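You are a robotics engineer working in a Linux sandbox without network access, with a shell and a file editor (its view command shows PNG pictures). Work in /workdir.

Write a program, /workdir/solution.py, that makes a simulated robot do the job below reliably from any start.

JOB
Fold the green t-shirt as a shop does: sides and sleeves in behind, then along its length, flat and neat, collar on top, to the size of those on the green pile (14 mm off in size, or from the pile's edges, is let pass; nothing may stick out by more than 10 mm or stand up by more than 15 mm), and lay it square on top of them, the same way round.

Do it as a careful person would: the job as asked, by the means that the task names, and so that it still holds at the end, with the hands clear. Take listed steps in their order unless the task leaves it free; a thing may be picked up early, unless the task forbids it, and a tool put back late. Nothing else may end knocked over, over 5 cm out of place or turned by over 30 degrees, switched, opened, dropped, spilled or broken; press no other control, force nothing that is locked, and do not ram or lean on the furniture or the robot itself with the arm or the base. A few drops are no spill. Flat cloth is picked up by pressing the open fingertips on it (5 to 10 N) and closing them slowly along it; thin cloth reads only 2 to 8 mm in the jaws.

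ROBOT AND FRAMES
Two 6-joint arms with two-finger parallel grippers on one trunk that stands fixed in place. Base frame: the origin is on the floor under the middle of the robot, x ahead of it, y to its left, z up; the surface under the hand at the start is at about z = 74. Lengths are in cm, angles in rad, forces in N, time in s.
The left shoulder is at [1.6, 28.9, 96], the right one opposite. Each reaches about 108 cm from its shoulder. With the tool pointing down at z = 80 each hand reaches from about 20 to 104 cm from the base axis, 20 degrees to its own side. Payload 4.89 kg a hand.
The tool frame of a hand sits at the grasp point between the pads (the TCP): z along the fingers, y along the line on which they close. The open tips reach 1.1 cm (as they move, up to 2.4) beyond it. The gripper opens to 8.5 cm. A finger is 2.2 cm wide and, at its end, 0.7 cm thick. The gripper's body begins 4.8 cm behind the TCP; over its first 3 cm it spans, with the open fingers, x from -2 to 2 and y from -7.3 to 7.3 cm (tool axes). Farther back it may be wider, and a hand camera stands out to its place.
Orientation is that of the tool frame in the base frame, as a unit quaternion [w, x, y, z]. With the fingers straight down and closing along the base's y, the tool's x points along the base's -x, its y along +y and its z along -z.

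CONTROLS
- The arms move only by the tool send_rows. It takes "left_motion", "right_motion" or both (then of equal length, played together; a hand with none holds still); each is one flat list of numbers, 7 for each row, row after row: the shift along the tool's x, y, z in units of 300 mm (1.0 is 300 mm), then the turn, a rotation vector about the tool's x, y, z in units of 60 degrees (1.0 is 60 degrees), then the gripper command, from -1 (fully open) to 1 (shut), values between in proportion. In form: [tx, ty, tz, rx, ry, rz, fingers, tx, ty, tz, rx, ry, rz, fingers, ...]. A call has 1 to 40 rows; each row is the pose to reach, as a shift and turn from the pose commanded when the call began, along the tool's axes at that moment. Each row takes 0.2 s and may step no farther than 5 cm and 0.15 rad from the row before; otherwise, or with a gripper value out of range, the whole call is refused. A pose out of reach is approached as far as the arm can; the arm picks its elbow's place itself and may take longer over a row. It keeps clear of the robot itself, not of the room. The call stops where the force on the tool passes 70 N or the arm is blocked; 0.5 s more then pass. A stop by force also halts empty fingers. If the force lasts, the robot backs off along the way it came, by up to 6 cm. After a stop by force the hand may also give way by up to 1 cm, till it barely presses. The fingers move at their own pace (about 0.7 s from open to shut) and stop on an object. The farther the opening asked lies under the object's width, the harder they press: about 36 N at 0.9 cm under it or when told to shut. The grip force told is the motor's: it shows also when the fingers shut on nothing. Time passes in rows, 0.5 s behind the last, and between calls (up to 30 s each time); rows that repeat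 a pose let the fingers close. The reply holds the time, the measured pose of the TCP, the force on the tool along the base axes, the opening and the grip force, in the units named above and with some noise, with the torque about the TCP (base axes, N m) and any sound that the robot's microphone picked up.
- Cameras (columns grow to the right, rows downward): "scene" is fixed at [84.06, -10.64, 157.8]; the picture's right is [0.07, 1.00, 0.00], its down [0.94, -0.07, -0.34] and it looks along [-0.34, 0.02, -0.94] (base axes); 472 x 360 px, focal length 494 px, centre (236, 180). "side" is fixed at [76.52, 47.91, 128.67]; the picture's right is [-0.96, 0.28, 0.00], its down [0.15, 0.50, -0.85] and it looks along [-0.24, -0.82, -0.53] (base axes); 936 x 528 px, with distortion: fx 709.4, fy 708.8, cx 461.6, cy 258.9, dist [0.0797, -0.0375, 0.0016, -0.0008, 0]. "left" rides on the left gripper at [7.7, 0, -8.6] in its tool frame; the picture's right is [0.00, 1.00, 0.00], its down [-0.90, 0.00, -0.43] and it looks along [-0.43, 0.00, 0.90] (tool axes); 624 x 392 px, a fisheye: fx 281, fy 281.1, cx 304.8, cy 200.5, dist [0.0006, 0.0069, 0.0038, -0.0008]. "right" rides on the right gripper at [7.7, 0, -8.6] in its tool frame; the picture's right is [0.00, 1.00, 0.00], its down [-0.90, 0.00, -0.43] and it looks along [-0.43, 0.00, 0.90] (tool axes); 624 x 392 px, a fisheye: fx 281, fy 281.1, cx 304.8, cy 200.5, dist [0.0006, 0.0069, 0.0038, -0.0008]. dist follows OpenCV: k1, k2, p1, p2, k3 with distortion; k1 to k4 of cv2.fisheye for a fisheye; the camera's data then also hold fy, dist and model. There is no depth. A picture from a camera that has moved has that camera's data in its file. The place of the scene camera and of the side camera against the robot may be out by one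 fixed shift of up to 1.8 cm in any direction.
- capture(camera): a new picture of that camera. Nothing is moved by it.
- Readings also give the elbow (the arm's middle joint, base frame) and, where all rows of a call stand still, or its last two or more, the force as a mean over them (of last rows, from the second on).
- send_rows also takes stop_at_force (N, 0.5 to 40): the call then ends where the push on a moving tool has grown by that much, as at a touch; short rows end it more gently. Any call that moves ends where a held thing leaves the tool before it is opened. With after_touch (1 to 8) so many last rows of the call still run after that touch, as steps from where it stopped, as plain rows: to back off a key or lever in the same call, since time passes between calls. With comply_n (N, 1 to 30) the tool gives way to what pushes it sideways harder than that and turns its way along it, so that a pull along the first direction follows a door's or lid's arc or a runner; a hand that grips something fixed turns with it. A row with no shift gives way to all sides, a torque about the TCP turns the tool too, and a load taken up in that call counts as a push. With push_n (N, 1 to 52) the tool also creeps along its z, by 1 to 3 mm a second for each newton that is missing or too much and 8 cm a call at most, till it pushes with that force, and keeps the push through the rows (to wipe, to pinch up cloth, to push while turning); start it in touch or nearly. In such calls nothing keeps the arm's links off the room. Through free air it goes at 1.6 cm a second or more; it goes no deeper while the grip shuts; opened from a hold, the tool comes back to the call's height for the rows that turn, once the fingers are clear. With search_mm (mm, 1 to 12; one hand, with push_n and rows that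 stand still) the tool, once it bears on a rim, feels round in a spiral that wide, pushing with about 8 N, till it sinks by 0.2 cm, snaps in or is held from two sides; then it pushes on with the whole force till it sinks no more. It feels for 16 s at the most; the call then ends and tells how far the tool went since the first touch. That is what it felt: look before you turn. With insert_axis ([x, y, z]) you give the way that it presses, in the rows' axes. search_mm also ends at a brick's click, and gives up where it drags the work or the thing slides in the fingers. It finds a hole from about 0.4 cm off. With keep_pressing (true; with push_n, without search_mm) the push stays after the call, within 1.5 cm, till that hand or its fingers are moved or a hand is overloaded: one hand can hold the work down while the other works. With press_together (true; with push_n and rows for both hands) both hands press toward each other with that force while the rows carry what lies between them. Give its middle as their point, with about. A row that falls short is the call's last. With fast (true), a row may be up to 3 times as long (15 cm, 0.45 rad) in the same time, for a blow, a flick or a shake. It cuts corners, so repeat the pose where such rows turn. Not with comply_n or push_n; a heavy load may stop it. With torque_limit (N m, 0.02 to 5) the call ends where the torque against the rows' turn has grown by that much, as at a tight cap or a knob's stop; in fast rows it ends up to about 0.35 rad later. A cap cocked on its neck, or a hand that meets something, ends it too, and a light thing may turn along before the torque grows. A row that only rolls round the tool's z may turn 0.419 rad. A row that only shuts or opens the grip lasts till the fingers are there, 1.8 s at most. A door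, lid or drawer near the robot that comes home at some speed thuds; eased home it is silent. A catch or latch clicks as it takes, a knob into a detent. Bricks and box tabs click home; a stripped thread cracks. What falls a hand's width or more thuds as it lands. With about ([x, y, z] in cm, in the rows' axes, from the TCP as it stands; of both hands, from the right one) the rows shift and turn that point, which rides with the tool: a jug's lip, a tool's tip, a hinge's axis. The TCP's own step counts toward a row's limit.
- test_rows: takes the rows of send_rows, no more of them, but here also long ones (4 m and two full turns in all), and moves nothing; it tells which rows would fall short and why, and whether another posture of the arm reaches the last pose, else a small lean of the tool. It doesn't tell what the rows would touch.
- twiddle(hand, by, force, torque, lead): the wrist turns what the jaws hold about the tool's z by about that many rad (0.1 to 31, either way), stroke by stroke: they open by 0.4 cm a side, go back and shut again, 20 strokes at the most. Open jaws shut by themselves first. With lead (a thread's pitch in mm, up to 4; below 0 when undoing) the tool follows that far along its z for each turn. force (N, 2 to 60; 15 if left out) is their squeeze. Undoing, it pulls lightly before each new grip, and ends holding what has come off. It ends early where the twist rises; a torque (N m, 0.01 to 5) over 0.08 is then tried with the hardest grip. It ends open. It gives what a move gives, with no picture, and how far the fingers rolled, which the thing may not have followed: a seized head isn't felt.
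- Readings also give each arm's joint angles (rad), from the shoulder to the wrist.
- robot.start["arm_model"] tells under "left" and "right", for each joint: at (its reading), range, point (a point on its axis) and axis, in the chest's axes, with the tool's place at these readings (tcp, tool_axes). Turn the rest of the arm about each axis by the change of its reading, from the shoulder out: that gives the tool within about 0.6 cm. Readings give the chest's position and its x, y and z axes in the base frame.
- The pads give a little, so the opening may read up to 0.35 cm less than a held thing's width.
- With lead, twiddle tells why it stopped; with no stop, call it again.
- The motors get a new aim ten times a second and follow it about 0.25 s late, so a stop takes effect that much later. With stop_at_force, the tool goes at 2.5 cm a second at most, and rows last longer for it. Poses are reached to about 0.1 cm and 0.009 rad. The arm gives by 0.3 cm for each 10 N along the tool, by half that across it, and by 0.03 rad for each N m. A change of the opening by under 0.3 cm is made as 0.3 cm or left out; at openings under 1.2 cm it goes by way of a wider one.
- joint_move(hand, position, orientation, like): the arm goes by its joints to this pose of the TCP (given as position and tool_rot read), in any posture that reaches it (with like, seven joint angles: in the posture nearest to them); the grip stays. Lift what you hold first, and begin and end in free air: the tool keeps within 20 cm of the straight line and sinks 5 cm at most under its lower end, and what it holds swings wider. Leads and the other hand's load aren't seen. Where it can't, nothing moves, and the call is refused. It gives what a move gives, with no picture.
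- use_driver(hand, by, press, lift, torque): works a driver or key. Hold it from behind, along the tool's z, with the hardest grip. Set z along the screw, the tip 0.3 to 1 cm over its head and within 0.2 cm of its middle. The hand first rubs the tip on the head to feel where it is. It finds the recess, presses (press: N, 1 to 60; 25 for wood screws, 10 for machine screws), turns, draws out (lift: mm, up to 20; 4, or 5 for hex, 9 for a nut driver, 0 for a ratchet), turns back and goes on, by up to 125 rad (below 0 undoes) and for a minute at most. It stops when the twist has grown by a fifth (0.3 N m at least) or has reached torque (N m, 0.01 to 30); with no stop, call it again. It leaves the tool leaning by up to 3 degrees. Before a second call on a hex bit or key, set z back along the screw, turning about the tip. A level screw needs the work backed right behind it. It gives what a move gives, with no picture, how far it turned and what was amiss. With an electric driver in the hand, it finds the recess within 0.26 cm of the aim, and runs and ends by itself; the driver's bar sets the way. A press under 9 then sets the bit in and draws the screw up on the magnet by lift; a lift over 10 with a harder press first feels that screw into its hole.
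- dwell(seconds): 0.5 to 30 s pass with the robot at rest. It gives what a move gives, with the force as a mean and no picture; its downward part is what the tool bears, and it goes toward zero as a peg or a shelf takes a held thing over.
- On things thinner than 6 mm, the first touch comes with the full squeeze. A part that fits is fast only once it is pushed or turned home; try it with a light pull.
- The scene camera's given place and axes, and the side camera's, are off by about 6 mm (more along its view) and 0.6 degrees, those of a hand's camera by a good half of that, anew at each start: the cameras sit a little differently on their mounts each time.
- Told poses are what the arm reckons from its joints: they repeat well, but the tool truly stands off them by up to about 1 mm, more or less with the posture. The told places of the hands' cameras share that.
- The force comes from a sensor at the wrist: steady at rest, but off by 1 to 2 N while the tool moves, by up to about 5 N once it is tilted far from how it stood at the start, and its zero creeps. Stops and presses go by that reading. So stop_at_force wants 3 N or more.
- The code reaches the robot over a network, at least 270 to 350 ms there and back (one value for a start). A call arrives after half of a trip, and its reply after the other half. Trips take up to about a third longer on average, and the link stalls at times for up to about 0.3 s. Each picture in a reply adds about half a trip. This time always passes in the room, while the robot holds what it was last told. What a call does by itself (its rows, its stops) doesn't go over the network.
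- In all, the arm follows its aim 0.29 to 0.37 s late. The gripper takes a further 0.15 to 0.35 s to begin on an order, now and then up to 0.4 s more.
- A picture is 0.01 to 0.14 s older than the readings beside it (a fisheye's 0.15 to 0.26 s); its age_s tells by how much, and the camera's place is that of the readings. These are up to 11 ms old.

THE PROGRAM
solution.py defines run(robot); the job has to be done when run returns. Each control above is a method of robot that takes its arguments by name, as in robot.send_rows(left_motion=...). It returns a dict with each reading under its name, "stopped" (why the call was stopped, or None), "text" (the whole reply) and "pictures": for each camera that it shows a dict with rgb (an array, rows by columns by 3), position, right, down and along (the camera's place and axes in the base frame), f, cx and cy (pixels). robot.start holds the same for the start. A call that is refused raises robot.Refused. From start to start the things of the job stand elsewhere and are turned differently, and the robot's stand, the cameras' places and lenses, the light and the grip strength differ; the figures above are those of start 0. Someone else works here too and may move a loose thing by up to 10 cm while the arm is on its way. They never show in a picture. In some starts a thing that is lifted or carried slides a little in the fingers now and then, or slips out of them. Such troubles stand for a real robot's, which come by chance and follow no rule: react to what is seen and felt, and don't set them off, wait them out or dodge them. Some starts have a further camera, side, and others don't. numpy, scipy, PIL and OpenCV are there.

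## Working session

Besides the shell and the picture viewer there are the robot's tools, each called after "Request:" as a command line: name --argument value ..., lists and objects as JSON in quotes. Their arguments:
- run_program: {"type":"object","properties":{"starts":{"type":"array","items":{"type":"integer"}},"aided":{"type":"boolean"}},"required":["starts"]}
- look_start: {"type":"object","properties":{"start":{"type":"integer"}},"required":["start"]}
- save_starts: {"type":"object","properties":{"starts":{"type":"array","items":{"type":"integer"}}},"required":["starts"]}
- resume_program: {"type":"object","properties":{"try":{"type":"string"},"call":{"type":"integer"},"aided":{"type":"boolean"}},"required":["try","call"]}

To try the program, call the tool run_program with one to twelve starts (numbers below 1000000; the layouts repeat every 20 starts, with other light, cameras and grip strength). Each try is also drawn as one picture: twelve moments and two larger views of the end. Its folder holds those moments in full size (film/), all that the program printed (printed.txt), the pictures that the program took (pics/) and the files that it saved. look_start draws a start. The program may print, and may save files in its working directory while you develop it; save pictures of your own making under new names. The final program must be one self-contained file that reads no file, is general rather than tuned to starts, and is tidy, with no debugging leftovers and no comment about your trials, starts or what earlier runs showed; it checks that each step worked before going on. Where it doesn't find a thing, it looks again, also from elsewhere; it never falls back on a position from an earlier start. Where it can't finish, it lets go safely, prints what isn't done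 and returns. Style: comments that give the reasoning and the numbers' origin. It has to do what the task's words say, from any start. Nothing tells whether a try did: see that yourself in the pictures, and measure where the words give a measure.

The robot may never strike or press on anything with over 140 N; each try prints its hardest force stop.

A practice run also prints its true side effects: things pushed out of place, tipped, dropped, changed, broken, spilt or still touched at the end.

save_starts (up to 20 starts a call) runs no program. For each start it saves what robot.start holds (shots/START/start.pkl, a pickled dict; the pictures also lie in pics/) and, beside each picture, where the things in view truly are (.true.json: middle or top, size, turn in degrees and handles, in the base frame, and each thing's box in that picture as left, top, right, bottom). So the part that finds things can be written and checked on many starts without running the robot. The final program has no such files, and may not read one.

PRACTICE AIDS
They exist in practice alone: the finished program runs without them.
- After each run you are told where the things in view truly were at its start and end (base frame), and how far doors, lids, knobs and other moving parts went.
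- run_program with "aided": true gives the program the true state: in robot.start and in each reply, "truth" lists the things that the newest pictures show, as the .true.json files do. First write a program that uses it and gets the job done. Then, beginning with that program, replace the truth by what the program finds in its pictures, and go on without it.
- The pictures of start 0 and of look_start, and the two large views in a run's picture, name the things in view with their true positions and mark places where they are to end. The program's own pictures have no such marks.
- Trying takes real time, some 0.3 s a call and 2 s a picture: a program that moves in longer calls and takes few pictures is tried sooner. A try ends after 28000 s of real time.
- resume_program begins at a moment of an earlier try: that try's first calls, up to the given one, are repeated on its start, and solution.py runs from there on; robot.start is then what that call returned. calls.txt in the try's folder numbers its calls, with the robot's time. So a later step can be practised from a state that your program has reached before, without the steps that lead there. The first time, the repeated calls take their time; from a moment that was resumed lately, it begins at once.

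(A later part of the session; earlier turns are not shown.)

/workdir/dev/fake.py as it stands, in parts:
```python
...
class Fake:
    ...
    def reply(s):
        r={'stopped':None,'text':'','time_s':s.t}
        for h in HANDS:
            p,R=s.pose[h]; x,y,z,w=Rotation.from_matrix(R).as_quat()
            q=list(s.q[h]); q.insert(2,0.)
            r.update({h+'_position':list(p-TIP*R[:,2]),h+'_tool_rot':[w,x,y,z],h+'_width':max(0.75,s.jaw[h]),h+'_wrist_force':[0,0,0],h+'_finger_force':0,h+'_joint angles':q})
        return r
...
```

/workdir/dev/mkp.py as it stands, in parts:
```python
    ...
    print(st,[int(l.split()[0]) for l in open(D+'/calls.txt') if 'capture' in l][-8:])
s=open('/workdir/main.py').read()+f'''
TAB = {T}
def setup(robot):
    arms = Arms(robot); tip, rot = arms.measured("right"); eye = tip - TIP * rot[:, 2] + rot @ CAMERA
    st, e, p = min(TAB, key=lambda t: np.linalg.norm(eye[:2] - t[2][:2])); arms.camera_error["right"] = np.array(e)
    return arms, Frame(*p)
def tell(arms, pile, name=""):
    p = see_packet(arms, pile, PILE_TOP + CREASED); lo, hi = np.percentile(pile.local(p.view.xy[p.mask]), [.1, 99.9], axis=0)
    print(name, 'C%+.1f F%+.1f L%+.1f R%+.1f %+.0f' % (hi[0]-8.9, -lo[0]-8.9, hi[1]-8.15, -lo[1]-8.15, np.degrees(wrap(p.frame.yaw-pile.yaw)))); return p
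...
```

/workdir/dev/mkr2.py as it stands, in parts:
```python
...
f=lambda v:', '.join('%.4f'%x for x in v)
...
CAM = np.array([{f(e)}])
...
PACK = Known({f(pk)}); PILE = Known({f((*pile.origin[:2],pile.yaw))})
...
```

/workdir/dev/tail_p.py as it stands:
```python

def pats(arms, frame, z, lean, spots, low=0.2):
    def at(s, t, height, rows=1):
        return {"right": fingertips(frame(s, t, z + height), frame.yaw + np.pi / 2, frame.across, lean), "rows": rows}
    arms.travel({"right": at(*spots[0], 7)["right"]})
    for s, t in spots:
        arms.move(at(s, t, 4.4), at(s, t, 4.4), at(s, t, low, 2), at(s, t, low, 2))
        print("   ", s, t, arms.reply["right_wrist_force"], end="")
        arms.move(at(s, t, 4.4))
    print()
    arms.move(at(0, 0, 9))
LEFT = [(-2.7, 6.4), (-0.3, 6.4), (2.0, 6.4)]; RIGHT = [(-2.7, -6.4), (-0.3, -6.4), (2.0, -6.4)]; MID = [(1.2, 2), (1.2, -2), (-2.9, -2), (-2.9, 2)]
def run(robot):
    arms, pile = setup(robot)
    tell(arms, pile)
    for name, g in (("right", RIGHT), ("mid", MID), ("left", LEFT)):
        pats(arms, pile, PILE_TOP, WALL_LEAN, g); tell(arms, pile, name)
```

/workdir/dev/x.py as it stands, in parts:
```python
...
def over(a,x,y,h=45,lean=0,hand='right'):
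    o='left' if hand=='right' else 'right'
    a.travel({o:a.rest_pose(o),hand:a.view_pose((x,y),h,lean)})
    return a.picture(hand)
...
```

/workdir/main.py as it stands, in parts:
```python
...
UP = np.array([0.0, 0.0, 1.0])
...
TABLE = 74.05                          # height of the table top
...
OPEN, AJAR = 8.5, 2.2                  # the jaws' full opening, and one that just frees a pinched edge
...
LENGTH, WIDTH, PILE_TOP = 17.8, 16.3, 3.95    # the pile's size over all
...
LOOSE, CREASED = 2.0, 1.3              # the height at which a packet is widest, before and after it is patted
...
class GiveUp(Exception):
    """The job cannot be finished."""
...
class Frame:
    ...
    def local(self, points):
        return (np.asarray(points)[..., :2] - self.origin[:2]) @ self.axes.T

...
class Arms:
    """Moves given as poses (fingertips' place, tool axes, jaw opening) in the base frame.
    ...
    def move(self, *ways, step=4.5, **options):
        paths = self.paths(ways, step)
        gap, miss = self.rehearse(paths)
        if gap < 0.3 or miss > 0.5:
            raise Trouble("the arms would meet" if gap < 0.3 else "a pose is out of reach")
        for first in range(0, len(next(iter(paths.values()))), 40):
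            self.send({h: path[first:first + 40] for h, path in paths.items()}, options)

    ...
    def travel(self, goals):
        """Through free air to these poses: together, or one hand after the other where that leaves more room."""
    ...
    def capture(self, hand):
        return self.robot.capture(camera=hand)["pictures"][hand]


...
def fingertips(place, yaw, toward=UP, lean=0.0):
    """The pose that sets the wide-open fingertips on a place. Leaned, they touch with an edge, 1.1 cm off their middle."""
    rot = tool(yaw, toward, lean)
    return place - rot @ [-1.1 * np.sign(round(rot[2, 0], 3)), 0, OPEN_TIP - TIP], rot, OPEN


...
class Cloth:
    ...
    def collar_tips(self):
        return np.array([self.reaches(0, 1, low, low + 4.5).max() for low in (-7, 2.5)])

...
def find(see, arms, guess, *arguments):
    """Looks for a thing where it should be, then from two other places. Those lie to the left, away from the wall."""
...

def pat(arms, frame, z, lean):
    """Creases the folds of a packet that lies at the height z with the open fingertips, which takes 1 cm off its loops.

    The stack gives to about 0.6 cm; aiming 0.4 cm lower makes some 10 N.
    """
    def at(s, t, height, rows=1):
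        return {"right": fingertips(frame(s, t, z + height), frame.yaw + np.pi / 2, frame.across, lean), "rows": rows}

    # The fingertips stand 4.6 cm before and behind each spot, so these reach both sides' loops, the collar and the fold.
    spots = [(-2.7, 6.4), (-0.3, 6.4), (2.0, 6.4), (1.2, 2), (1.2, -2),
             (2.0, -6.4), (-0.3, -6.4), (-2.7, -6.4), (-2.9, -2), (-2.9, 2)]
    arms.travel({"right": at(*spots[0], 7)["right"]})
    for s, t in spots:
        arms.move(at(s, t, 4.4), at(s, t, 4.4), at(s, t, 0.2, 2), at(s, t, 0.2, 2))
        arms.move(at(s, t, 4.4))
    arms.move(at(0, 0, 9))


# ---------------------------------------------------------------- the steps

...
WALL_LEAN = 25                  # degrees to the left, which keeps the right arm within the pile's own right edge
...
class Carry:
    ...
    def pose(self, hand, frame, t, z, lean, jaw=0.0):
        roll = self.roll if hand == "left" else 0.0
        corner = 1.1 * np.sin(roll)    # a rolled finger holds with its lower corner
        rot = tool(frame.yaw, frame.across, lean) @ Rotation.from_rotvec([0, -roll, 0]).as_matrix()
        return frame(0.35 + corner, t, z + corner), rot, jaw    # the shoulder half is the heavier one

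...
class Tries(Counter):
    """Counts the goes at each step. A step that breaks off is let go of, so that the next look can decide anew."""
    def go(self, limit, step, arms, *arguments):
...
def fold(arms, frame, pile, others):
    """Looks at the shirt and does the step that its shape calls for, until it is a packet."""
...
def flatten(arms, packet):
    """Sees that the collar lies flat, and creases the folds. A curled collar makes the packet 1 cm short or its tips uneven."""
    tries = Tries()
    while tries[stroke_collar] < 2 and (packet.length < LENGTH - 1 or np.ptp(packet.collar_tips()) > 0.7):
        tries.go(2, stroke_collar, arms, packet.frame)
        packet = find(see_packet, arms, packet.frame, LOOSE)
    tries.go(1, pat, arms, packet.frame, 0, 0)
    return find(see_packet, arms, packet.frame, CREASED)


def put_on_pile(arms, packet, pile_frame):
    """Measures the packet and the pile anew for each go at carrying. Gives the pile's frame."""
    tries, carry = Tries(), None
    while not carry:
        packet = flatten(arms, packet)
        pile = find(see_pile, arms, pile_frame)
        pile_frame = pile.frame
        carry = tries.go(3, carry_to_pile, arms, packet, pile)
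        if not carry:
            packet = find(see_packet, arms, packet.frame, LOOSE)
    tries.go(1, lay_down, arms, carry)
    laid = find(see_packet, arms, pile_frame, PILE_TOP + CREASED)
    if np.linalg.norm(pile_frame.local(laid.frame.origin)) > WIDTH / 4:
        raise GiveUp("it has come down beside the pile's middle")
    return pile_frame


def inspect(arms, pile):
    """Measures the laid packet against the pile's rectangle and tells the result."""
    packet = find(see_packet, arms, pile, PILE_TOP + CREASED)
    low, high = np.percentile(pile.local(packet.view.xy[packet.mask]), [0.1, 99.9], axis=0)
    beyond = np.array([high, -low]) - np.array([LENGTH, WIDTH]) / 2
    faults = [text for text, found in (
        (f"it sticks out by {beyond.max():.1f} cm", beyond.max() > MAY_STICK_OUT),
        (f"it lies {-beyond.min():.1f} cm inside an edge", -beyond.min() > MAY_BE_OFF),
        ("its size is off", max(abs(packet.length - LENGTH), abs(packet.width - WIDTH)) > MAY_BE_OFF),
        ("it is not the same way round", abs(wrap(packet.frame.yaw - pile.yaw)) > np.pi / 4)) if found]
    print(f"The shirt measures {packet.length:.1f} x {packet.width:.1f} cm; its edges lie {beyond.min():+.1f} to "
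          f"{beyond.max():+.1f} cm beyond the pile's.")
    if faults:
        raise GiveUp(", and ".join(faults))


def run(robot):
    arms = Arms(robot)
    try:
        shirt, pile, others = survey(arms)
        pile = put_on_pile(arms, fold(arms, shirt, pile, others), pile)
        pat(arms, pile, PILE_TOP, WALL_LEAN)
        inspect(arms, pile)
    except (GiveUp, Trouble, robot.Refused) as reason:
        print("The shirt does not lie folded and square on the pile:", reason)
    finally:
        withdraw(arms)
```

Request:
resume_program --try "088_start102" --call 111 --aided true

```text
start 102: the program ran to its end; ended at 303 s after 38 calls; force stops 0; side effects: none; picture: runs/090_start102/film.png
truly, at the start (base frame, cm): green t-shirt middle [67.5, 0.4, 74.2], its own corners (two of the hem, then the upper outer ends) [[47.9, 11.9, 74.2], [50.8, -14.9, 74.4], [78.4, -19.4, 74.3], [74.0, 22.1, 74.3]], the middle of its top edge [83.5, 2.1, 74.2], 100% lying open; folded green t-shirt middle [48.6, -36.2, 77.0], turned -61.0 degrees; folded green t-shirt middle [48.1, -35.8, 75.0], turned -64.0 degrees; duster middle [61.2, 38.0, 75.8], its own corners [[58.7, 49.2, 74.5], [60.5, 39.5, 74.1], [70.2, 29.5, 74.8], [55.1, 40.9, 74.3]], 25% lying open
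truly, at the end (base frame, cm): green t-shirt middle [47.9, -36.4, 79.0], its own corners (two of the hem, then the upper outer ends) [[53.2, -30.4, 79.0], [56.1, -35.7, 78.9], [47.2, -31.6, 79.4], [52.5, -38.0, 79.0]], the middle of its top edge [55.8, -32.3, 78.5], 29% lying open; folded green t-shirt middle [48.6, -36.2, 77.0], turned -61.0 degrees; folded green t-shirt middle [48.1, -35.8, 75.0], turned -64.0 degrees; duster middle [61.2, 38.0, 75.8], its own corners [[58.7, 49.2, 74.5], [60.5, 39.5, 74.1], [70.2, 29.5, 74.8], [55.1, 40.9, 74.3]], 25% lying open
    top 6.95 C-0.3 F-0.2 L+0.2 R-0.3 +1
    -2.7 -6.4 [1.9, -4.3, 10.0]    -0.3 -6.4 [1.3, -3.6, 9.9]    2.0 -6.4 [1.9, -4.2, 8.4]
    top 6.95right C-0.4 F-0.1 L-0.5 R+0.4 -0
    1.2 2 [-1.0, -1.8, 11.8]    1.2 -2 [0.4, -2.4, 7.4]    -2.9 -2 [1.7, -2.8, 7.9]    -2.9 2 [1.7, -1.7, 8.6]
    top 6.85mid C-0.4 F-0.0 L-0.5 R+0.4 -0
    -2.7 6.4 [0.2, -0.4, 8.5]    -0.3 6.4 [-0.2, 0.6, 7.5]    2.0 6.4 [-0.1, -0.1, 8.5]
    top 6.35left C-0.4 F-0.0 L+0.3 R-0.3 +1
```

Request:
resume_program --try "088_start100" --call 111 --aided true

```text
start 100: the program ran to its end; ended at 290 s after 38 calls; force stops 0; side effects: none; picture: runs/091_start100/film.png
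truly, at the start (base frame, cm): green t-shirt middle [75.6, -7.5, 74.2], its own corners (two of the hem, then the upper outer ends) [[56.2, 4.4, 74.2], [58.6, -22.4, 74.4], [86.1, -27.5, 74.3], [82.5, 14.1, 74.3]], the middle of its top edge [91.6, -6.1, 74.2], 100% lying open; duster middle [71.2, 28.1, 75.8], its own corners [[68.7, 39.2, 74.5], [70.5, 29.6, 74.1], [80.1, 19.6, 74.8], [65.1, 30.9, 74.3]], 25% lying open; folded green t-shirt middle [72.5, -46.5, 77.0], turned -114.0 degrees; folded green t-shirt middle [72.2, -46.4, 75.0], turned -117.0 degrees
truly, at the end (base frame, cm): green t-shirt middle [72.0, -45.6, 79.0], its own corners (two of the hem, then the upper outer ends) [[80.2, -45.5, 79.0], [77.0, -50.8, 78.9], [75.7, -43.3, 79.4], [73.0, -51.1, 79.0]], the middle of its top edge [80.2, -48.8, 78.3], 29% lying open; folded green t-shirt middle [72.5, -46.5, 77.0], turned -114.0 degrees; folded green t-shirt middle [72.2, -46.4, 75.0], turned -117.0 degrees; duster middle [71.2, 28.1, 75.8], its own corners [[68.7, 39.2, 74.5], [70.5, 29.6, 74.1], [80.1, 19.6, 74.8], [65.1, 30.9, 74.3]], 25% lying open
    top 7.15 C-0.1 F-0.1 L+0.3 R-0.4 -1
    -2.7 -6.4 [-3.8, -3.6, 10.5]    -0.3 -6.4 [-3.5, -4.0, 10.3]    2.0 -6.4 [-3.0, -3.0, 10.5]
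    top 7.05right C-0.2 F-0.0 L-0.5 R+0.2 -1
    1.2 2 [-2.0, 0.6, 9.9]    1.2 -2 [-2.6, -1.9, 10.6]    -2.9 -2 [-1.3, -2.5, 10.3]    -2.9 2 [-0.5, -1.3, 9.8]
    top 6.85mid C-0.3 F+0.1 L-0.4 R+0.2 -1
    -2.7 6.4 [0.4, 1.5, 11.4]    -0.3 6.4 [-0.3, 1.2, 11.1]    2.0 6.4 [-0.4, 1.9, 11.5]
    top 6.35left C-0.3 F+0.1 L+0.5 R-0.7 -1
```

```bash
cd /workdir; python3 - <<'EOF'
s=open('dev/tail_p.py').read()
s=s[:s.index('def run')].replace('''        print("   ", s, t, arms.reply["right_wrist_force"], end="")\n''','').replace("    print()\n","")+'''def run(robot):
    arms, pile = setup(robot)
    for name, g in (("mid", MID), ("left", LEFT), ("right", RIGHT), ("r1", RIGHT[1:2]), ("right", RIGHT), ("l1", LEFT[1:2]), ("left", LEFT), ("r1", RIGHT[1:2])):
        pats(arms, pile, PILE_TOP, WALL_LEAN, g); tell(arms, pile, name)
'''
open('dev/tail_p.py','w').write(s)
EOF
python3 dev/mkp.py 100,102,107 truth p
```

```text
100 [66, 91, 94, 98, 99, 105, 112, 137]
102 [66, 91, 94, 98, 99, 105, 112, 137]
107 [66, 91, 94, 98, 99, 105, 112, 137]
```

Request:
resume_program --try "088_start102" --call 111 --aided true

```text
start 102: the program ran to its end; ended at 367 s after 78 calls; force stops 0; side effects: none; picture: runs/092_start102/film.png
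truly, at the start (base frame, cm): green t-shirt middle [67.5, 0.4, 74.2], its own corners (two of the hem, then the upper outer ends) [[47.9, 11.9, 74.2], [50.8, -14.9, 74.4], [78.4, -19.4, 74.3], [74.0, 22.1, 74.3]], the middle of its top edge [83.5, 2.1, 74.2], 100% lying open; folded green t-shirt middle [48.6, -36.2, 77.0], turned -61.0 degrees; folded green t-shirt middle [48.1, -35.8, 75.0], turned -64.0 degrees; duster middle [61.2, 38.0, 75.8], its own corners [[58.7, 49.2, 74.5], [60.5, 39.5, 74.1], [70.2, 29.5, 74.8], [55.1, 40.9, 74.3]], 25% lying open
truly, at the end (base frame, cm): green t-shirt middle [46.7, -34.0, 78.8], its own corners (two of the hem, then the upper outer ends) [[52.0, -28.0, 79.0], [54.9, -33.2, 79.0], [46.0, -29.2, 79.3], [51.3, -35.6, 79.0]], the middle of its top edge [54.6, -29.8, 78.4], 29% lying open; folded green t-shirt middle [48.8, -36.5, 77.0], turned -61.0 degrees; folded green t-shirt middle [48.2, -36.0, 75.0], turned -64.0 degrees; duster middle [61.2, 38.0, 75.8], its own corners [[58.7, 49.2, 74.5], [60.5, 39.5, 74.1], [70.2, 29.5, 74.8], [55.1, 40.9, 74.3]], 25% lying open
    top 6.95mid C-0.4 F-0.0 L+0.2 R-0.3 +0
    top 6.55left C-0.3 F-0.1 L+1.6 R-0.9 +0
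    top 6.45right C-0.3 F-0.0 L+1.6 R-0.8 -0
    top 6.45r1 C-0.3 F-0.0 L+1.6 R-0.8 -0
    top 6.45right C-0.3 F-0.0 L+1.6 R-0.8 -0
    top 6.45l1 C-0.3 F-0.0 L+2.0 R-0.8 -0
    top 6.45left C-0.4 F-0.1 L+2.2 R-0.5 +0
    top 6.45r1 C-0.4 F-0.1 L+2.2 R-0.5 +0
```

Request:
resume_program --try "088_start100" --call 111 --aided true

```text
start 100: the program ran to its end; ended at 350 s after 78 calls; force stops 0; side effects: none; picture: runs/093_start100/film.png
truly, at the start (base frame, cm): green t-shirt middle [75.6, -7.5, 74.2], its own corners (two of the hem, then the upper outer ends) [[56.2, 4.4, 74.2], [58.6, -22.4, 74.4], [86.1, -27.5, 74.3], [82.5, 14.1, 74.3]], the middle of its top edge [91.6, -6.1, 74.2], 100% lying open; duster middle [71.2, 28.1, 75.8], its own corners [[68.7, 39.2, 74.5], [70.5, 29.6, 74.1], [80.1, 19.6, 74.8], [65.1, 30.9, 74.3]], 25% lying open; folded green t-shirt middle [72.5, -46.5, 77.0], turned -114.0 degrees; folded green t-shirt middle [72.2, -46.4, 75.0], turned -117.0 degrees
truly, at the end (base frame, cm): green t-shirt middle [73.0, -43.5, 78.7], its own corners (two of the hem, then the upper outer ends) [[81.3, -43.2, 78.9], [77.8, -48.7, 78.9], [76.7, -41.2, 79.4], [74.0, -48.9, 79.1]], the middle of its top edge [81.2, -46.7, 78.2], 28% lying open; folded green t-shirt middle [72.5, -46.6, 77.0], turned -114.0 degrees; folded green t-shirt middle [72.2, -46.5, 75.0], turned -117.0 degrees; duster middle [71.2, 28.1, 75.8], its own corners [[68.7, 39.2, 74.5], [70.5, 29.6, 74.1], [80.1, 19.6, 74.8], [65.1, 30.9, 74.3]], 25% lying open
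    top 6.95mid C-0.3 F+0.1 L+0.3 R-0.5 -1
    top 6.95left C-0.3 F+0.1 L+1.1 R-0.7 -0
    top 6.75right C-0.3 F+0.0 L+1.1 R-0.6 -0
    top 6.75r1 C-0.2 F+0.0 L+1.1 R-0.7 -0
    top 6.65right C-0.2 F+0.0 L+1.2 R-0.7 -0
    top 6.65l1 C-0.3 F+0.0 L+1.5 R-0.6 +0
    top 6.65left C-0.4 F+0.1 L+2.0 R-0.6 +0
    top 6.65r1 C-0.4 F+0.1 L+2.0 R-0.6 +0
```

```bash
cd /workdir; cat > dev/tail_p.py <<'EOF'

def pats(arms, frame, z, spots, low=0.2):
    def at(s, t, lean, height, rows=1):
        return {"right": fingertips(frame(s, t, z + height), frame.yaw + np.pi / 2, frame.across, lean), "rows": rows}
    arms.travel({"right": at(*spots[0], 7)["right"]})
    for s, t, lean in spots:
        arms.move(at(s, t, lean, 4.4), at(s, t, lean, 4.4), at(s, t, lean, low, 2), at(s, t, lean, low, 2))
        arms.move(at(s, t, lean, 4.4))
    arms.move(at(0, 0, 15, 9))
def run(robot):
    arms, pile = setup(robot)
    p = tell(arms, pile)
    for name in ("left", "right", "mid", "left", "right"):
        w = p.width / 2
        g = {"left": [(s, w - 1.2, 0) for s in (-2.7, -0.3, 2)], "right": [(s, 1.0 - w, 25) for s in (-2.7, -0.3, 2)],
             "mid": [(1.2, 2, 10), (1.2, -2, 18), (-2.9, -2, 18), (-2.9, 2, 10)]}[name]
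        pats(arms, p.frame, PILE_TOP, g); p = tell(arms, pile, name + " w%.1f" % p.width)
EOF
python3 dev/mkp.py 100,102,107 truth p
```

```text
100 [66, 91, 94, 98, 99, 105, 112, 137]
102 [66, 91, 94, 98, 99, 105, 112, 137]
107 [66, 91, 94, 98, 99, 105, 112, 137]
```

Request:
resume_program --try "088_start102" --call 111 --aided true

```text
start 102: the program ran to its end; ended at 347 s after 64 calls; force stops 0; side effects: none; picture: runs/094_start102/film.png
truly, at the start (base frame, cm): green t-shirt middle [67.5, 0.4, 74.2], its own corners (two of the hem, then the upper outer ends) [[47.9, 11.9, 74.2], [50.8, -14.9, 74.4], [78.4, -19.4, 74.3], [74.0, 22.1, 74.3]], the middle of its top edge [83.5, 2.1, 74.2], 100% lying open; folded green t-shirt middle [48.6, -36.2, 77.0], turned -61.0 degrees; folded green t-shirt middle [48.1, -35.8, 75.0], turned -64.0 degrees; duster middle [61.2, 38.0, 75.8], its own corners [[58.7, 49.2, 74.5], [60.5, 39.5, 74.1], [70.2, 29.5, 74.8], [55.1, 40.9, 74.3]], 25% lying open
truly, at the end (base frame, cm): green t-shirt middle [46.7, -34.1, 78.8], its own corners (two of the hem, then the upper outer ends) [[52.1, -28.3, 79.1], [55.0, -34.3, 79.0], [45.8, -29.0, 79.2], [51.2, -35.5, 78.9]], the middle of its top edge [54.2, -29.3, 78.5], 29% lying open; folded green t-shirt middle [48.8, -36.8, 77.0], turned -64.0 degrees; folded green t-shirt middle [48.2, -36.1, 75.0], turned -66.0 degrees; duster middle [61.2, 38.0, 75.8], its own corners [[58.7, 49.2, 74.5], [60.5, 39.5, 74.1], [70.2, 29.5, 74.8], [55.1, 40.9, 74.3]], 25% lying open
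    top 6.95 C-0.4 F-0.2 L+0.1 R-0.3 +1
    top 6.55left w15.5 C-0.4 F-0.1 L+1.8 R-0.8 +0
    top 6.55right w16.9 C-0.3 F-0.1 L+1.8 R-0.8 +0
    top 6.45mid w16.9 C-0.4 F+0.1 L+2.0 R-0.8 +0
    top 6.55left w17.2 C-0.4 F+0.1 L+1.8 R-0.1 -1
    top 6.55right w17.8 C-0.4 F+0.1 L+1.9 R-0.1 -0
```

Request:
resume_program --try "088_start100" --call 111 --aided true

```text
start 100: the program ran to its end; ended at 325 s after 60 calls; force stops 0; side effects: none; picture: runs/095_start100/film.png
truly, at the start (base frame, cm): green t-shirt middle [75.6, -7.5, 74.2], its own corners (two of the hem, then the upper outer ends) [[56.2, 4.4, 74.2], [58.6, -22.4, 74.4], [86.1, -27.5, 74.3], [82.5, 14.1, 74.3]], the middle of its top edge [91.6, -6.1, 74.2], 100% lying open; duster middle [71.2, 28.1, 75.8], its own corners [[68.7, 39.2, 74.5], [70.5, 29.6, 74.1], [80.1, 19.6, 74.8], [65.1, 30.9, 74.3]], 25% lying open; folded green t-shirt middle [72.5, -46.5, 77.0], turned -114.0 degrees; folded green t-shirt middle [72.2, -46.4, 75.0], turned -117.0 degrees
truly, at the end (base frame, cm): green t-shirt middle [72.7, -44.4, 78.9], its own corners (two of the hem, then the upper outer ends) [[80.9, -44.3, 79.0], [77.4, -49.7, 78.9], [76.4, -42.1, 79.4], [73.6, -49.9, 79.1]], the middle of its top edge [80.9, -47.6, 78.3], 29% lying open; folded green t-shirt middle [72.4, -46.9, 77.0], turned -114.0 degrees; folded green t-shirt middle [72.2, -46.5, 75.0], turned -117.0 degrees; duster middle [71.2, 28.1, 75.8], its own corners [[68.7, 39.2, 74.5], [70.5, 29.6, 74.1], [80.1, 19.6, 74.8], [65.1, 30.9, 74.3]], 25% lying open
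    top 7.15 C-0.1 F-0.1 L+0.3 R-0.5 -1
    top 7.15left w15.9 C-0.1 F-0.1 L+0.9 R-0.7 -1
    top 6.65right w16.6 C-0.1 F-0.1 L+1.0 R-0.7 -1
    top 6.65mid w16.6 C-0.2 F+0.0 L+1.0 R-0.7 -1
    top 6.65left w16.7 C-0.3 F+0.0 L+1.3 R-0.3 -0
    top 6.65right w17.2 C-0.3 F+0.0 L+1.4 R-0.4 -0
```

```bash
cd /workdir; python3 - <<'EOF'
s=open('dev/tail_p.py').read()
s=s[:s.index('def run')]+'''def run(robot):
    arms, pile = setup(robot)
    S = (-2.7, -0.3, 2)
    for t in (5.2, -5.2, 6.4, -4.8, -4.8):
        pats(arms, pile, PILE_TOP, [(s, t, 25) for s in S]); p = tell(arms, pile, "t %.1f" % t)
'''
open('dev/tail_p.py','w').write(s)
EOF
python3 dev/mkp.py 100,102,107 truth p
```

```text
100 [66, 91, 94, 98, 99, 105, 112, 137]
102 [66, 91, 94, 98, 99, 105, 112, 137]
107 [66, 91, 94, 98, 99, 105, 112, 137]
```

Request:
resume_program --try "088_start102" --call 111 --aided true

```text
start 102: the program ran to its end; ended at 332 s after 55 calls; force stops 0; side effects: none; picture: runs/096_start102/film.png
truly, at the start (base frame, cm): green t-shirt middle [67.5, 0.4, 74.2], its own corners (two of the hem, then the upper outer ends) [[47.9, 11.9, 74.2], [50.8, -14.9, 74.4], [78.4, -19.4, 74.3], [74.0, 22.1, 74.3]], the middle of its top edge [83.5, 2.1, 74.2], 100% lying open; folded green t-shirt middle [48.6, -36.2, 77.0], turned -61.0 degrees; folded green t-shirt middle [48.1, -35.8, 75.0], turned -64.0 degrees; duster middle [61.2, 38.0, 75.8], its own corners [[58.7, 49.2, 74.5], [60.5, 39.5, 74.1], [70.2, 29.5, 74.8], [55.1, 40.9, 74.3]], 25% lying open
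truly, at the end (base frame, cm): green t-shirt middle [47.4, -35.9, 79.0], its own corners (two of the hem, then the upper outer ends) [[52.8, -30.1, 79.0], [55.5, -35.2, 79.0], [46.7, -31.1, 79.5], [52.0, -37.5, 79.0]], the middle of its top edge [55.4, -31.9, 78.4], 29% lying open; folded green t-shirt middle [48.6, -36.2, 77.0], turned -61.0 degrees; folded green t-shirt middle [48.1, -35.8, 75.0], turned -64.0 degrees; duster middle [61.2, 38.0, 75.8], its own corners [[58.7, 49.2, 74.5], [60.5, 39.5, 74.1], [70.2, 29.5, 74.8], [55.1, 40.9, 74.3]], 25% lying open
    top 6.65t 5.2 C-0.4 F-0.0 L+1.3 R-0.8 +0
    top 6.55t -5.2 C-0.4 F+0.0 L+0.7 R-0.8 +0
    top 6.45t 6.4 C-0.5 F+0.0 L+1.8 R-0.8 +0
    top 6.45t -4.8 C-0.5 F+0.1 L+1.3 R-0.8 +0
    top 6.45t -4.8 C-0.5 F+0.2 L+0.8 R-0.9 +0
```

Request:
resume_program --try "088_start100" --call 111 --aided true

```text
start 100: the program ran to its end; ended at 317 s after 55 calls; force stops 0; side effects: none; picture: runs/097_start100/film.png
truly, at the start (base frame, cm): green t-shirt middle [75.6, -7.5, 74.2], its own corners (two of the hem, then the upper outer ends) [[56.2, 4.4, 74.2], [58.6, -22.4, 74.4], [86.1, -27.5, 74.3], [82.5, 14.1, 74.3]], the middle of its top edge [91.6, -6.1, 74.2], 100% lying open; duster middle [71.2, 28.1, 75.8], its own corners [[68.7, 39.2, 74.5], [70.5, 29.6, 74.1], [80.1, 19.6, 74.8], [65.1, 30.9, 74.3]], 25% lying open; folded green t-shirt middle [72.5, -46.5, 77.0], turned -114.0 degrees; folded green t-shirt middle [72.2, -46.4, 75.0], turned -117.0 degrees
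truly, at the end (base frame, cm): green t-shirt middle [71.8, -45.5, 79.0], its own corners (two of the hem, then the upper outer ends) [[80.0, -45.4, 79.0], [76.7, -50.7, 78.9], [75.5, -43.3, 79.4], [72.7, -51.0, 79.1]], the middle of its top edge [80.0, -48.8, 78.2], 30% lying open; folded green t-shirt middle [72.5, -46.5, 77.0], turned -114.0 degrees; folded green t-shirt middle [72.2, -46.4, 75.0], turned -117.0 degrees; duster middle [71.2, 28.1, 75.8], its own corners [[68.7, 39.2, 74.5], [70.5, 29.6, 74.1], [80.1, 19.6, 74.8], [65.1, 30.9, 74.3]], 25% lying open
    top 7.15t 5.2 C-0.2 F+0.0 L+1.0 R-0.7 -1
    top 6.65t -5.2 C-0.3 F+0.1 L+0.6 R-0.7 -1
    top 6.45t 6.4 C-0.3 F+0.1 L+1.2 R-0.7 -0
    top 6.45t -4.8 C-0.4 F+0.3 L+0.8 R-0.8 -1
    top 6.45t -4.8 C-0.4 F+0.3 L+0.5 R-0.7 +0
```

```bash
cd /workdir; cat > /tmp/p.py <<'EOF'
s=open('/workdir/main.py').read()
def rep(a,b):
    global s
    assert s.count(a)==1,(s.count(a),a)
    s=s.replace(a,b)
a=s.index('def pat(arms'); b=s.index('# ---------------------------------------------------------------- the steps')
s=s[:a]+'''def spots_along(t):
    """Places to pat one side. The fingertips stand 4.6 cm before and behind each, so they reach from fold to shoulder."""
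    return [(-2.7, t), (-0.3, t), (2.0, t)]


def spots_all_over(t):
    """The side at t, the collar, the other side, the fold."""
    inner = 2 * np.sign(t)
    return spots_along(t) + [(1.2, inner), (1.2, -inner)] + spots_along(-t)[::-1] + [(-2.9, -inner), (-2.9, inner)]


def pat(arms, frame, spots, z=0.0, lean=0.0):
    """Creases the folds of a packet that lies at the height z with the open fingertips, which takes 1 cm off its loops.

    The stack gives to about 0.6 cm; aiming 0.4 cm lower makes some 10 N. Between pats the fingers clear the loops.
    """
    def at(s, t, height, rows=1):
        return {"right": fingertips(frame(s, t, z + height), frame.yaw + np.pi / 2, frame.across, lean), "rows": rows}

    arms.travel({"right": at(*spots[0], 7)["right"]})
    for s, t in spots:
        arms.move(at(s, t, 4.4), at(s, t, 4.4), at(s, t, 0.2, 2), at(s, t, 0.2, 2))
        arms.move(at(s, t, 4.4))
    arms.move(at(0, 0, 9))


'''+s[b:]
rep("tries.go(1, pat, arms, packet.frame, 0, 0)","tries.go(1, pat, arms, packet.frame, spots_all_over(6.4))")
rep('''    laid = find(see_packet, arms, pile_frame, PILE_TOP + CREASED)
    if np.linalg.norm(pile_frame.local(laid.frame.origin)) > WIDTH / 4:
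        raise GiveUp("it has come down beside the pile's middle")
''','')
a=s.index('def inspect('); b=s.index('    faults = [')
s=s[:a]+'''def see_laid(arms, pile):
    """The packet on the pile, and how far it reaches beyond the pile's rectangle: at collar and fold, left and right."""
    packet = find(see_packet, arms, pile, PILE_TOP + CREASED)
    low, high = np.percentile(pile.local(packet.view.xy[packet.mask]), [0.1, 99.9], axis=0)
    return packet, np.c_[high, -low] - np.array([[LENGTH], [WIDTH]]) / 2


def square_up(arms, pile):
    """Pats the laid packet flat and into the middle of the pile.

    A pat just inside a side's loop rolls that outward and draws the packet after it, by 0.2 to 0.3 cm. So the side
    that lies farther in comes first, and it is patted again while the other one hangs over.
    """
    tries = Tries()
    while True:
        packet, beyond = see_laid(arms, pile)
        left, right = beyond[1]
        side = 1 if left < right else -1
        if beyond.max() > WIDTH / 4:
            raise GiveUp("it has come down beside the pile's middle")
        if tries[pat] == 6 or tries[pat] and (max(left, right) < 0.4 or abs(left - right) < 0.6):
            return packet, beyond
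        spots = spots_along(5 * side)[::1 if max(left, right) > 0.7 else 2] if tries[pat] else spots_all_over(6 * side)
        tries.go(6, pat, arms, pile, spots, PILE_TOP, WALL_LEAN)


def report(packet, beyond, pile):
    """Tells how the laid packet measures against the pile."""
'''+s[b:]
rep('''        pat(arms, pile, PILE_TOP, WALL_LEAN)
        inspect(arms, pile)
''','''        report(*square_up(arms, pile), pile)
''')
open('/workdir/main.py','w').write(s)
EOF
python3 /tmp/p.py; cat > dev/tail_q.py <<'EOF'

_see_laid = see_laid
def see_laid(arms, pile):
    p, b = _see_laid(arms, pile); print(' C%+.1f F%+.1f L%+.1f R%+.1f' % tuple(b.ravel())); return p, b
def run(robot):
    arms, pile = setup(robot)
    report(*square_up(arms, pile), pile)
EOF
python3 dev/mkp.py 100,102,107,116,103,101 truth q
```

```text
100 [66, 91, 94, 98, 99, 105, 112, 137]
102 [66, 91, 94, 98, 99, 105, 112, 137]
107 [66, 91, 94, 98, 99, 105, 112, 137]
116 [84, 110, 113, 117, 118, 124, 131, 156]
103 [90, 115, 118, 122, 123, 129, 136, 161]
101 [66, 91, 94, 98, 99, 105, 112, 137]
```

Request:
resume_program --try "088_start102" --call 111 --aided true

```text
start 102: the program ran to its end; ended at 303 s after 37 calls; force stops 0; side effects: none; picture: runs/098_start102/film.png
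truly, at the start (base frame, cm): green t-shirt middle [67.5, 0.4, 74.2], its own corners (two of the hem, then the upper outer ends) [[47.9, 11.9, 74.2], [50.8, -14.9, 74.4], [78.4, -19.4, 74.3], [74.0, 22.1, 74.3]], the middle of its top edge [83.5, 2.1, 74.2], 100% lying open; folded green t-shirt middle [48.6, -36.2, 77.0], turned -61.0 degrees; folded green t-shirt middle [48.1, -35.8, 75.0], turned -64.0 degrees; duster middle [61.2, 38.0, 75.8], its own corners [[58.7, 49.2, 74.5], [60.5, 39.5, 74.1], [70.2, 29.5, 74.8], [55.1, 40.9, 74.3]], 25% lying open
truly, at the end (base frame, cm): green t-shirt middle [47.9, -36.5, 79.0], its own corners (two of the hem, then the upper outer ends) [[53.2, -30.6, 79.0], [56.0, -35.8, 79.0], [47.1, -31.7, 79.4], [52.4, -38.1, 79.0]], the middle of its top edge [55.8, -32.4, 78.5], 29% lying open; folded green t-shirt middle [48.6, -36.2, 77.0], turned -61.0 degrees; folded green t-shirt middle [48.1, -35.8, 75.0], turned -64.0 degrees; duster middle [61.2, 38.0, 75.8], its own corners [[58.7, 49.2, 74.5], [60.5, 39.5, 74.1], [70.2, 29.5, 74.8], [55.1, 40.9, 74.3]], 25% lying open
    top 6.95 C-0.4 F-0.2 L+0.1 R-0.3
    top 6.45 C-0.4 F-0.0 L+0.5 R-0.6
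    top 6.45 C-0.5 F+0.1 L+0.1 R-0.3
The shirt measures 17.7 x 15.7 cm; its edges lie -0.5 to +0.1 cm beyond the pile's.
```

Request:
resume_program --try "088_start100" --call 111 --aided true

```text
start 100: the program ran to its end; ended at 290 s after 37 calls; force stops 0; side effects: none; picture: runs/099_start100/film.png
truly, at the start (base frame, cm): green t-shirt middle [75.6, -7.5, 74.2], its own corners (two of the hem, then the upper outer ends) [[56.2, 4.4, 74.2], [58.6, -22.4, 74.4], [86.1, -27.5, 74.3], [82.5, 14.1, 74.3]], the middle of its top edge [91.6, -6.1, 74.2], 100% lying open; duster middle [71.2, 28.1, 75.8], its own corners [[68.7, 39.2, 74.5], [70.5, 29.6, 74.1], [80.1, 19.6, 74.8], [65.1, 30.9, 74.3]], 25% lying open; folded green t-shirt middle [72.5, -46.5, 77.0], turned -114.0 degrees; folded green t-shirt middle [72.2, -46.4, 75.0], turned -117.0 degrees
truly, at the end (base frame, cm): green t-shirt middle [71.8, -45.9, 79.0], its own corners (two of the hem, then the upper outer ends) [[80.0, -45.7, 79.0], [76.7, -51.1, 78.9], [75.6, -43.6, 79.4], [72.8, -51.3, 79.0]], the middle of its top edge [80.0, -49.1, 78.3], 30% lying open; folded green t-shirt middle [72.5, -46.4, 77.0], turned -114.0 degrees; folded green t-shirt middle [72.2, -46.4, 75.0], turned -117.0 degrees; duster middle [71.2, 28.1, 75.8], its own corners [[68.7, 39.2, 74.5], [70.5, 29.6, 74.1], [80.1, 19.6, 74.8], [65.1, 30.9, 74.3]], 25% lying open
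    top 7.15 C-0.1 F-0.1 L+0.3 R-0.5
    top 6.55 C-0.3 F+0.1 L+0.5 R-0.7
    top 6.45 C-0.3 F+0.1 L+0.1 R-0.3
The shirt measures 17.9 x 16.1 cm; its edges lie -0.3 to +0.1 cm beyond the pile's.
```

Request:
resume_program --try "088_start116" --call 130 --aided true

```text
start 116: the program ran to its end; ended at 315 s after 28 calls; force stops 0; side effects: none; picture: runs/100_start116/film.png
truly, at the start (base frame, cm): green t-shirt middle [66.2, -11.4, 74.2], its own corners (two of the hem, then the upper outer ends) [[48.2, 2.4, 74.2], [47.7, -24.5, 74.4], [74.5, -32.5, 74.3], [75.3, 9.3, 74.3]], the middle of its top edge [82.2, -11.7, 74.2], 100% lying open; folded green t-shirt middle [46.9, -41.6, 77.0], turned -72.0 degrees; duster middle [61.2, 28.1, 75.8], its own corners [[58.7, 39.2, 74.5], [60.5, 29.6, 74.1], [70.1, 19.6, 74.8], [55.1, 30.9, 74.3]], 25% lying open; folded green t-shirt middle [46.5, -40.9, 75.0], turned -75.0 degrees
truly, at the end (base frame, cm): green t-shirt middle [46.1, -41.7, 79.0], its own corners (two of the hem, then the upper outer ends) [[52.1, -36.9, 78.9], [53.1, -43.1, 78.9], [47.4, -38.0, 79.6], [50.0, -44.2, 78.9]], the middle of its top edge [54.6, -38.5, 78.5], 30% lying open; folded green t-shirt middle [46.9, -41.6, 77.0], turned -72.0 degrees; folded green t-shirt middle [46.5, -40.9, 75.0], turned -75.0 degrees; duster middle [61.2, 28.1, 75.8], its own corners [[58.7, 39.2, 74.5], [60.5, 29.6, 74.1], [70.1, 19.6, 74.8], [55.1, 30.9, 74.3]], 25% lying open
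    top 7.25 C-0.2 F+0.0 L-0.5 R+0.4
    top 6.45 C-0.0 F+0.1 L+0.3 R-0.3
The shirt measures 18.2 x 16.0 cm; its edges lie -0.3 to +0.3 cm beyond the pile's.
```

```bash
cd /workdir
cat > dev/tail_s.py <<'EOF'

_send = Arms.send
def send(self, paths, options, again=2):
    try: _send(self, paths, options, again)
    finally:
        if "stop_at_force" in options: print(self.reply["stopped"], self.reply["left_wrist_force"], self.reply["right_wrist_force"])
Arms.send = send
_sp = see_packet
def see_packet(*a):
    p = _sp(*a); print(" packet %.1f x %.1f" % (p.length, p.width), p.collar_tips()); return p
def run(robot):
    arms = Arms(robot); arms.camera_error["right"] = CAM
    flatten(arms, see_packet(arms, PACK.frame, LOOSE))
EOF
python3 dev/mkr2.py 088_start103 69 truth s
```

```text
63.6792, 7.5403, 0.0033, 14.8165, 16.4536 captures at calls [3, 6, 9, 12, 15, 18, 19, 28, 31, 32, 41, 44, 45, 54, 58, 66, 69, 80, 90, 115, 118, 122, 123, 129, 136, 161]
```

Request:
resume_program --try "088_start103" --call 68 --aided true

```text
start 103: the program ran to its end; ended at 259 s after 53 calls; force stops 1, the hardest at 70 N; side effects: none; picture: runs/101_start103/film.png
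truly, at the start (base frame, cm): green t-shirt middle [67.7, 3.4, 74.2], its own corners (two of the hem, then the upper outer ends) [[49.3, 16.6, 74.2], [49.6, -10.3, 74.4], [76.7, -17.4, 74.3], [76.2, 24.4, 74.3]], the middle of its top edge [83.7, 3.6, 74.2], 100% lying open; folded green t-shirt middle [45.8, -27.3, 77.0], turned -73.0 degrees; folded green t-shirt middle [45.4, -26.5, 75.0], turned -75.0 degrees; duster middle [61.2, 38.0, 75.8], its own corners [[58.7, 49.2, 74.5], [60.5, 39.5, 74.1], [70.2, 29.5, 74.8], [55.1, 40.9, 74.3]], 25% lying open
truly, at the end (base frame, cm): green t-shirt middle [64.4, 7.4, 75.1], its own corners (two of the hem, then the upper outer ends) [[72.4, 9.7, 75.0], [72.1, 4.2, 75.0], [66.3, 11.1, 75.7], [66.4, 2.5, 75.1]], the middle of its top edge [72.8, 7.7, 74.8], 28% lying open; duster middle [61.2, 38.0, 75.8], its own corners [[58.7, 49.2, 74.5], [60.5, 39.5, 74.1], [70.2, 29.5, 74.8], [55.1, 40.9, 74.3]], 25% lying open
    top 5.65 packet 16.4 x 14.9 [8.2266061  8.18020517]
stopped in row 16 (left hand): the force on the tool changed by as much as was asked; the commanded pose now lies on the row's line, as far along as the tool got [-3.5, -0.2, -0.4] [2.0, -2.1, 9.9]
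    top 4.55 packet 16.2 x 14.8 [8.03631352 8.17906697]
stopped in row 26 (left hand): the force on the tool changed by as much as was asked; the commanded pose now lies on the row's line, as far along as the tool got [-4.7, -0.6, -0.7] [2.4, -2.2, 10.5]
Broke off 'stroke collar': stopped in row 5 (left hand): the force on the tool passed its limit at 70 N (the readings are from after the stop); the commanded pose is now the measured one
    top 4.05 packet 16.8 x 14.8 [8.18612289 8.59181997]
    top 3.45 packet 17.6 x 15.3 [8.88520385 8.76342959]
```

```bash
cd /workdir; sed -n 1,200p runs/101_start103/calls.txt | awk '$1>66' | head -30 | tr '\n' ';'
```

```text
67 151.7 s send_rows;68 153.1 s send_rows;69 154.2 s send_rows;70 155.6 s send_rows;71 155.9 s capture;72 159.6 s send_rows;73 162.7 s send_rows;74 164.7 s send_rows;75 167.0 s send_rows;76 169.2 s send_rows;77 173.3 s send_rows;78 175.6 s send_rows;79 177.4 s send_rows;80 180.4 s send_rows;81 183.8 s send_rows;82 185.2 s send_rows;83 185.5 s capture;84 189.2 s send_rows;85 192.3 s send_rows;86 194.2 s send_rows;87 196.6 s send_rows;88 198.8 s send_rows;89 204.8 s send_rows;90 206.6 s send_rows;91 208.3 s send_rows;92 210.4 s send_rows;93 213.6 s send_rows;94 217.1 s send_rows;95 218.5 s send_rows;96 218.8 s capture;
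```

```bash
cd /workdir; cat > dev/tail_s2.py <<'EOF'

def run(robot):
    arms = Arms(robot); arms.camera_error["right"] = CAM
    arms.pose["left"] = (*arms.pose["left"][:2], OPEN)
    arms.capture("left"); arms.capture("right")
    for k in range(7):
        tip, rot, jaw = arms.pose["left"]
        try: arms.move({"left": (tip + UP, rot, jaw)}, step=1)
        except Trouble as t: print(t)
        print(k, np.round(PACK.frame.local(tip), 1), round(tip[2] - TABLE, 1), arms.reply["left_wrist_force"], arms.reply["left_wrist_torque"], arms.reply["right_wrist_force"])
        if k < 5: arms.capture("left"); arms.capture("right")
EOF
python3 dev/mkr2.py 088_start103 69 s2
```

```text
63.6792, 7.5403, 0.0033, 14.8165, 16.4536 captures at calls [3, 6, 9, 12, 15, 18, 19, 28, 31, 32, 41, 44, 45, 54, 58, 66, 69, 80, 90, 115, 118, 122, 123, 129, 136, 161]
```

Request:
resume_program --try "101_start103" --call 89

```text
start 103: the program ran to its end; ended at 219 s after 19 calls; force stops 0; side effects: fair tee is still touched; picture: runs/102_start103/film.png
truly, at the start (base frame, cm): green t-shirt middle [67.7, 3.4, 74.2], its own corners (two of the hem, then the upper outer ends) [[49.3, 16.6, 74.2], [49.6, -10.3, 74.4], [76.7, -17.4, 74.3], [76.2, 24.4, 74.3]], the middle of its top edge [83.7, 3.6, 74.2], 100% lying open; folded green t-shirt middle [45.8, -27.3, 77.0], turned -73.0 degrees; folded green t-shirt middle [45.4, -26.5, 75.0], turned -75.0 degrees; duster middle [61.2, 38.0, 75.8], its own corners [[58.7, 49.2, 74.5], [60.5, 39.5, 74.1], [70.2, 29.5, 74.8], [55.1, 40.9, 74.3]], 25% lying open
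truly, at the end (base frame, cm): green t-shirt middle [64.2, 7.3, 75.2], its own corners (two of the hem, then the upper outer ends) [[72.4, 9.7, 75.0], [71.9, 4.2, 75.2], [66.3, 11.2, 75.6], [66.3, 2.6, 75.5]], the middle of its top edge [71.5, 6.7, 76.2], 26% lying open; duster middle [61.2, 38.0, 75.8], its own corners [[58.7, 49.2, 74.5], [60.5, 39.5, 74.1], [70.2, 29.5, 74.8], [55.1, 40.9, 74.3]], 25% lying open; folded green t-shirt middle [45.4, -26.5, 75.0], turned -75.0 degrees; folded green t-shirt middle [45.8, -27.3, 77.0], turned -73.0 degrees
0 [ 8.2 -0.4] 1.5 [-5.5, -0.3, -1.3] [-0.03, 0.13, 0.29] [1.3, -2.2, 12.2]
1 [ 8.2 -0.4] 2.5 [-6.5, -0.7, -1.7] [-0.01, 0.09, 0.31] [2.2, -2.3, 12.1]
2 [ 8.2 -0.4] 3.5 [-7.4, -0.4, -2.4] [-0.09, 0.11, 0.35] [2.9, -2.3, 13.4]
3 [ 8.2 -0.4] 4.5 [0.4, 0.1, 0.0] [-0.03, 0.08, 0.02] [1.1, -2.3, 13.2]
4 [ 8.2 -0.4] 5.5 [0.4, -0.7, 0.3] [0.08, 0.08, -0.01] [1.1, -2.4, 13.3]
5 [ 8.2 -0.4] 6.5 [0.1, -0.1, -0.4] [0.01, 0.06, 0.02] [0.8, -2.3, 13.4]
6 [ 8.2 -0.4] 7.5 [-0.4, -0.7, -0.6] [0.11, -0.02, -0.01] [1.0, -2.5, 13.3]
```

```bash
cd /workdir; R=102 python3 dev/zs.py 6 300 7 '^(1..)_' 71,7.3,76
```

```text
(no output)
```

View /workdir/dev/s.png

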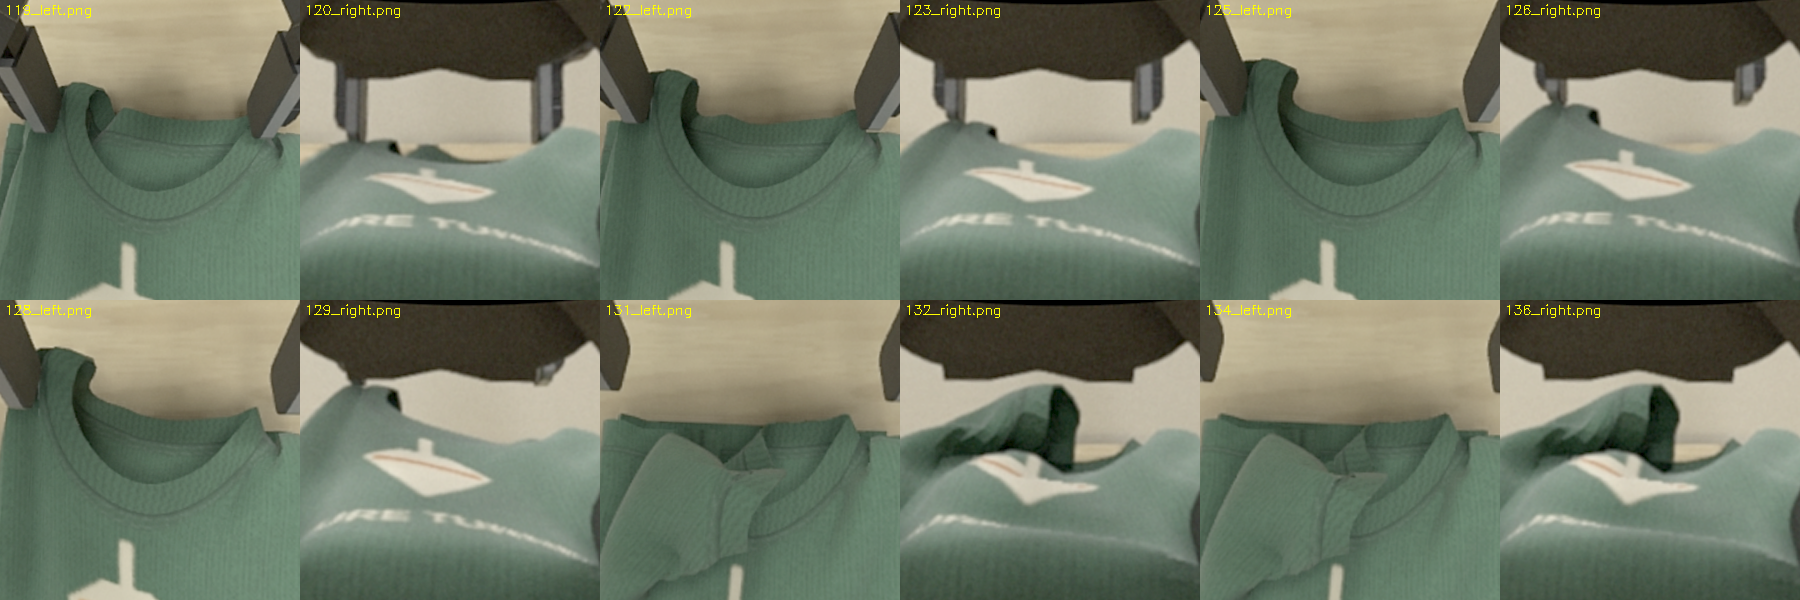

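```bash
cd /workdir; cat > dev/tail_s2.py <<'EOF'

def run(robot):
    arms = Arms(robot); arms.camera_error["right"] = CAM
    arms.pose["left"] = (*arms.pose["left"][:2], OPEN); f = PACK.frame
    for k, (ds, dz, jaw) in enumerate(((-1.5, 0, OPEN), (-1.5, 0.3, OPEN), (0, 1.5, OPEN), (0, 2, OPEN), (0, 3, OPEN))):
        tip, rot, _ = arms.pose["left"]
        try: arms.move({"left": (tip + dz * UP + ds * f.along, rot, jaw)}, step=1)
        except Trouble as t: print(t)
        print(k, np.round(PACK.frame.local(tip), 1), round(tip[2] - TABLE, 1), arms.reply["left_wrist_force"], arms.reply["left_wrist_torque"], arms.reply["right_wrist_force"])
        arms.capture("left"); arms.capture("right")
EOF
python3 dev/mkr2.py 088_start103 69 s2
```

```text
63.6792, 7.5403, 0.0033, 14.8165, 16.4536 captures at calls [3, 6, 9, 12, 15, 18, 19, 28, 31, 32, 41, 44, 45, 54, 58, 66, 69, 80, 90, 115, 118, 122, 123, 129, 136, 161]
```

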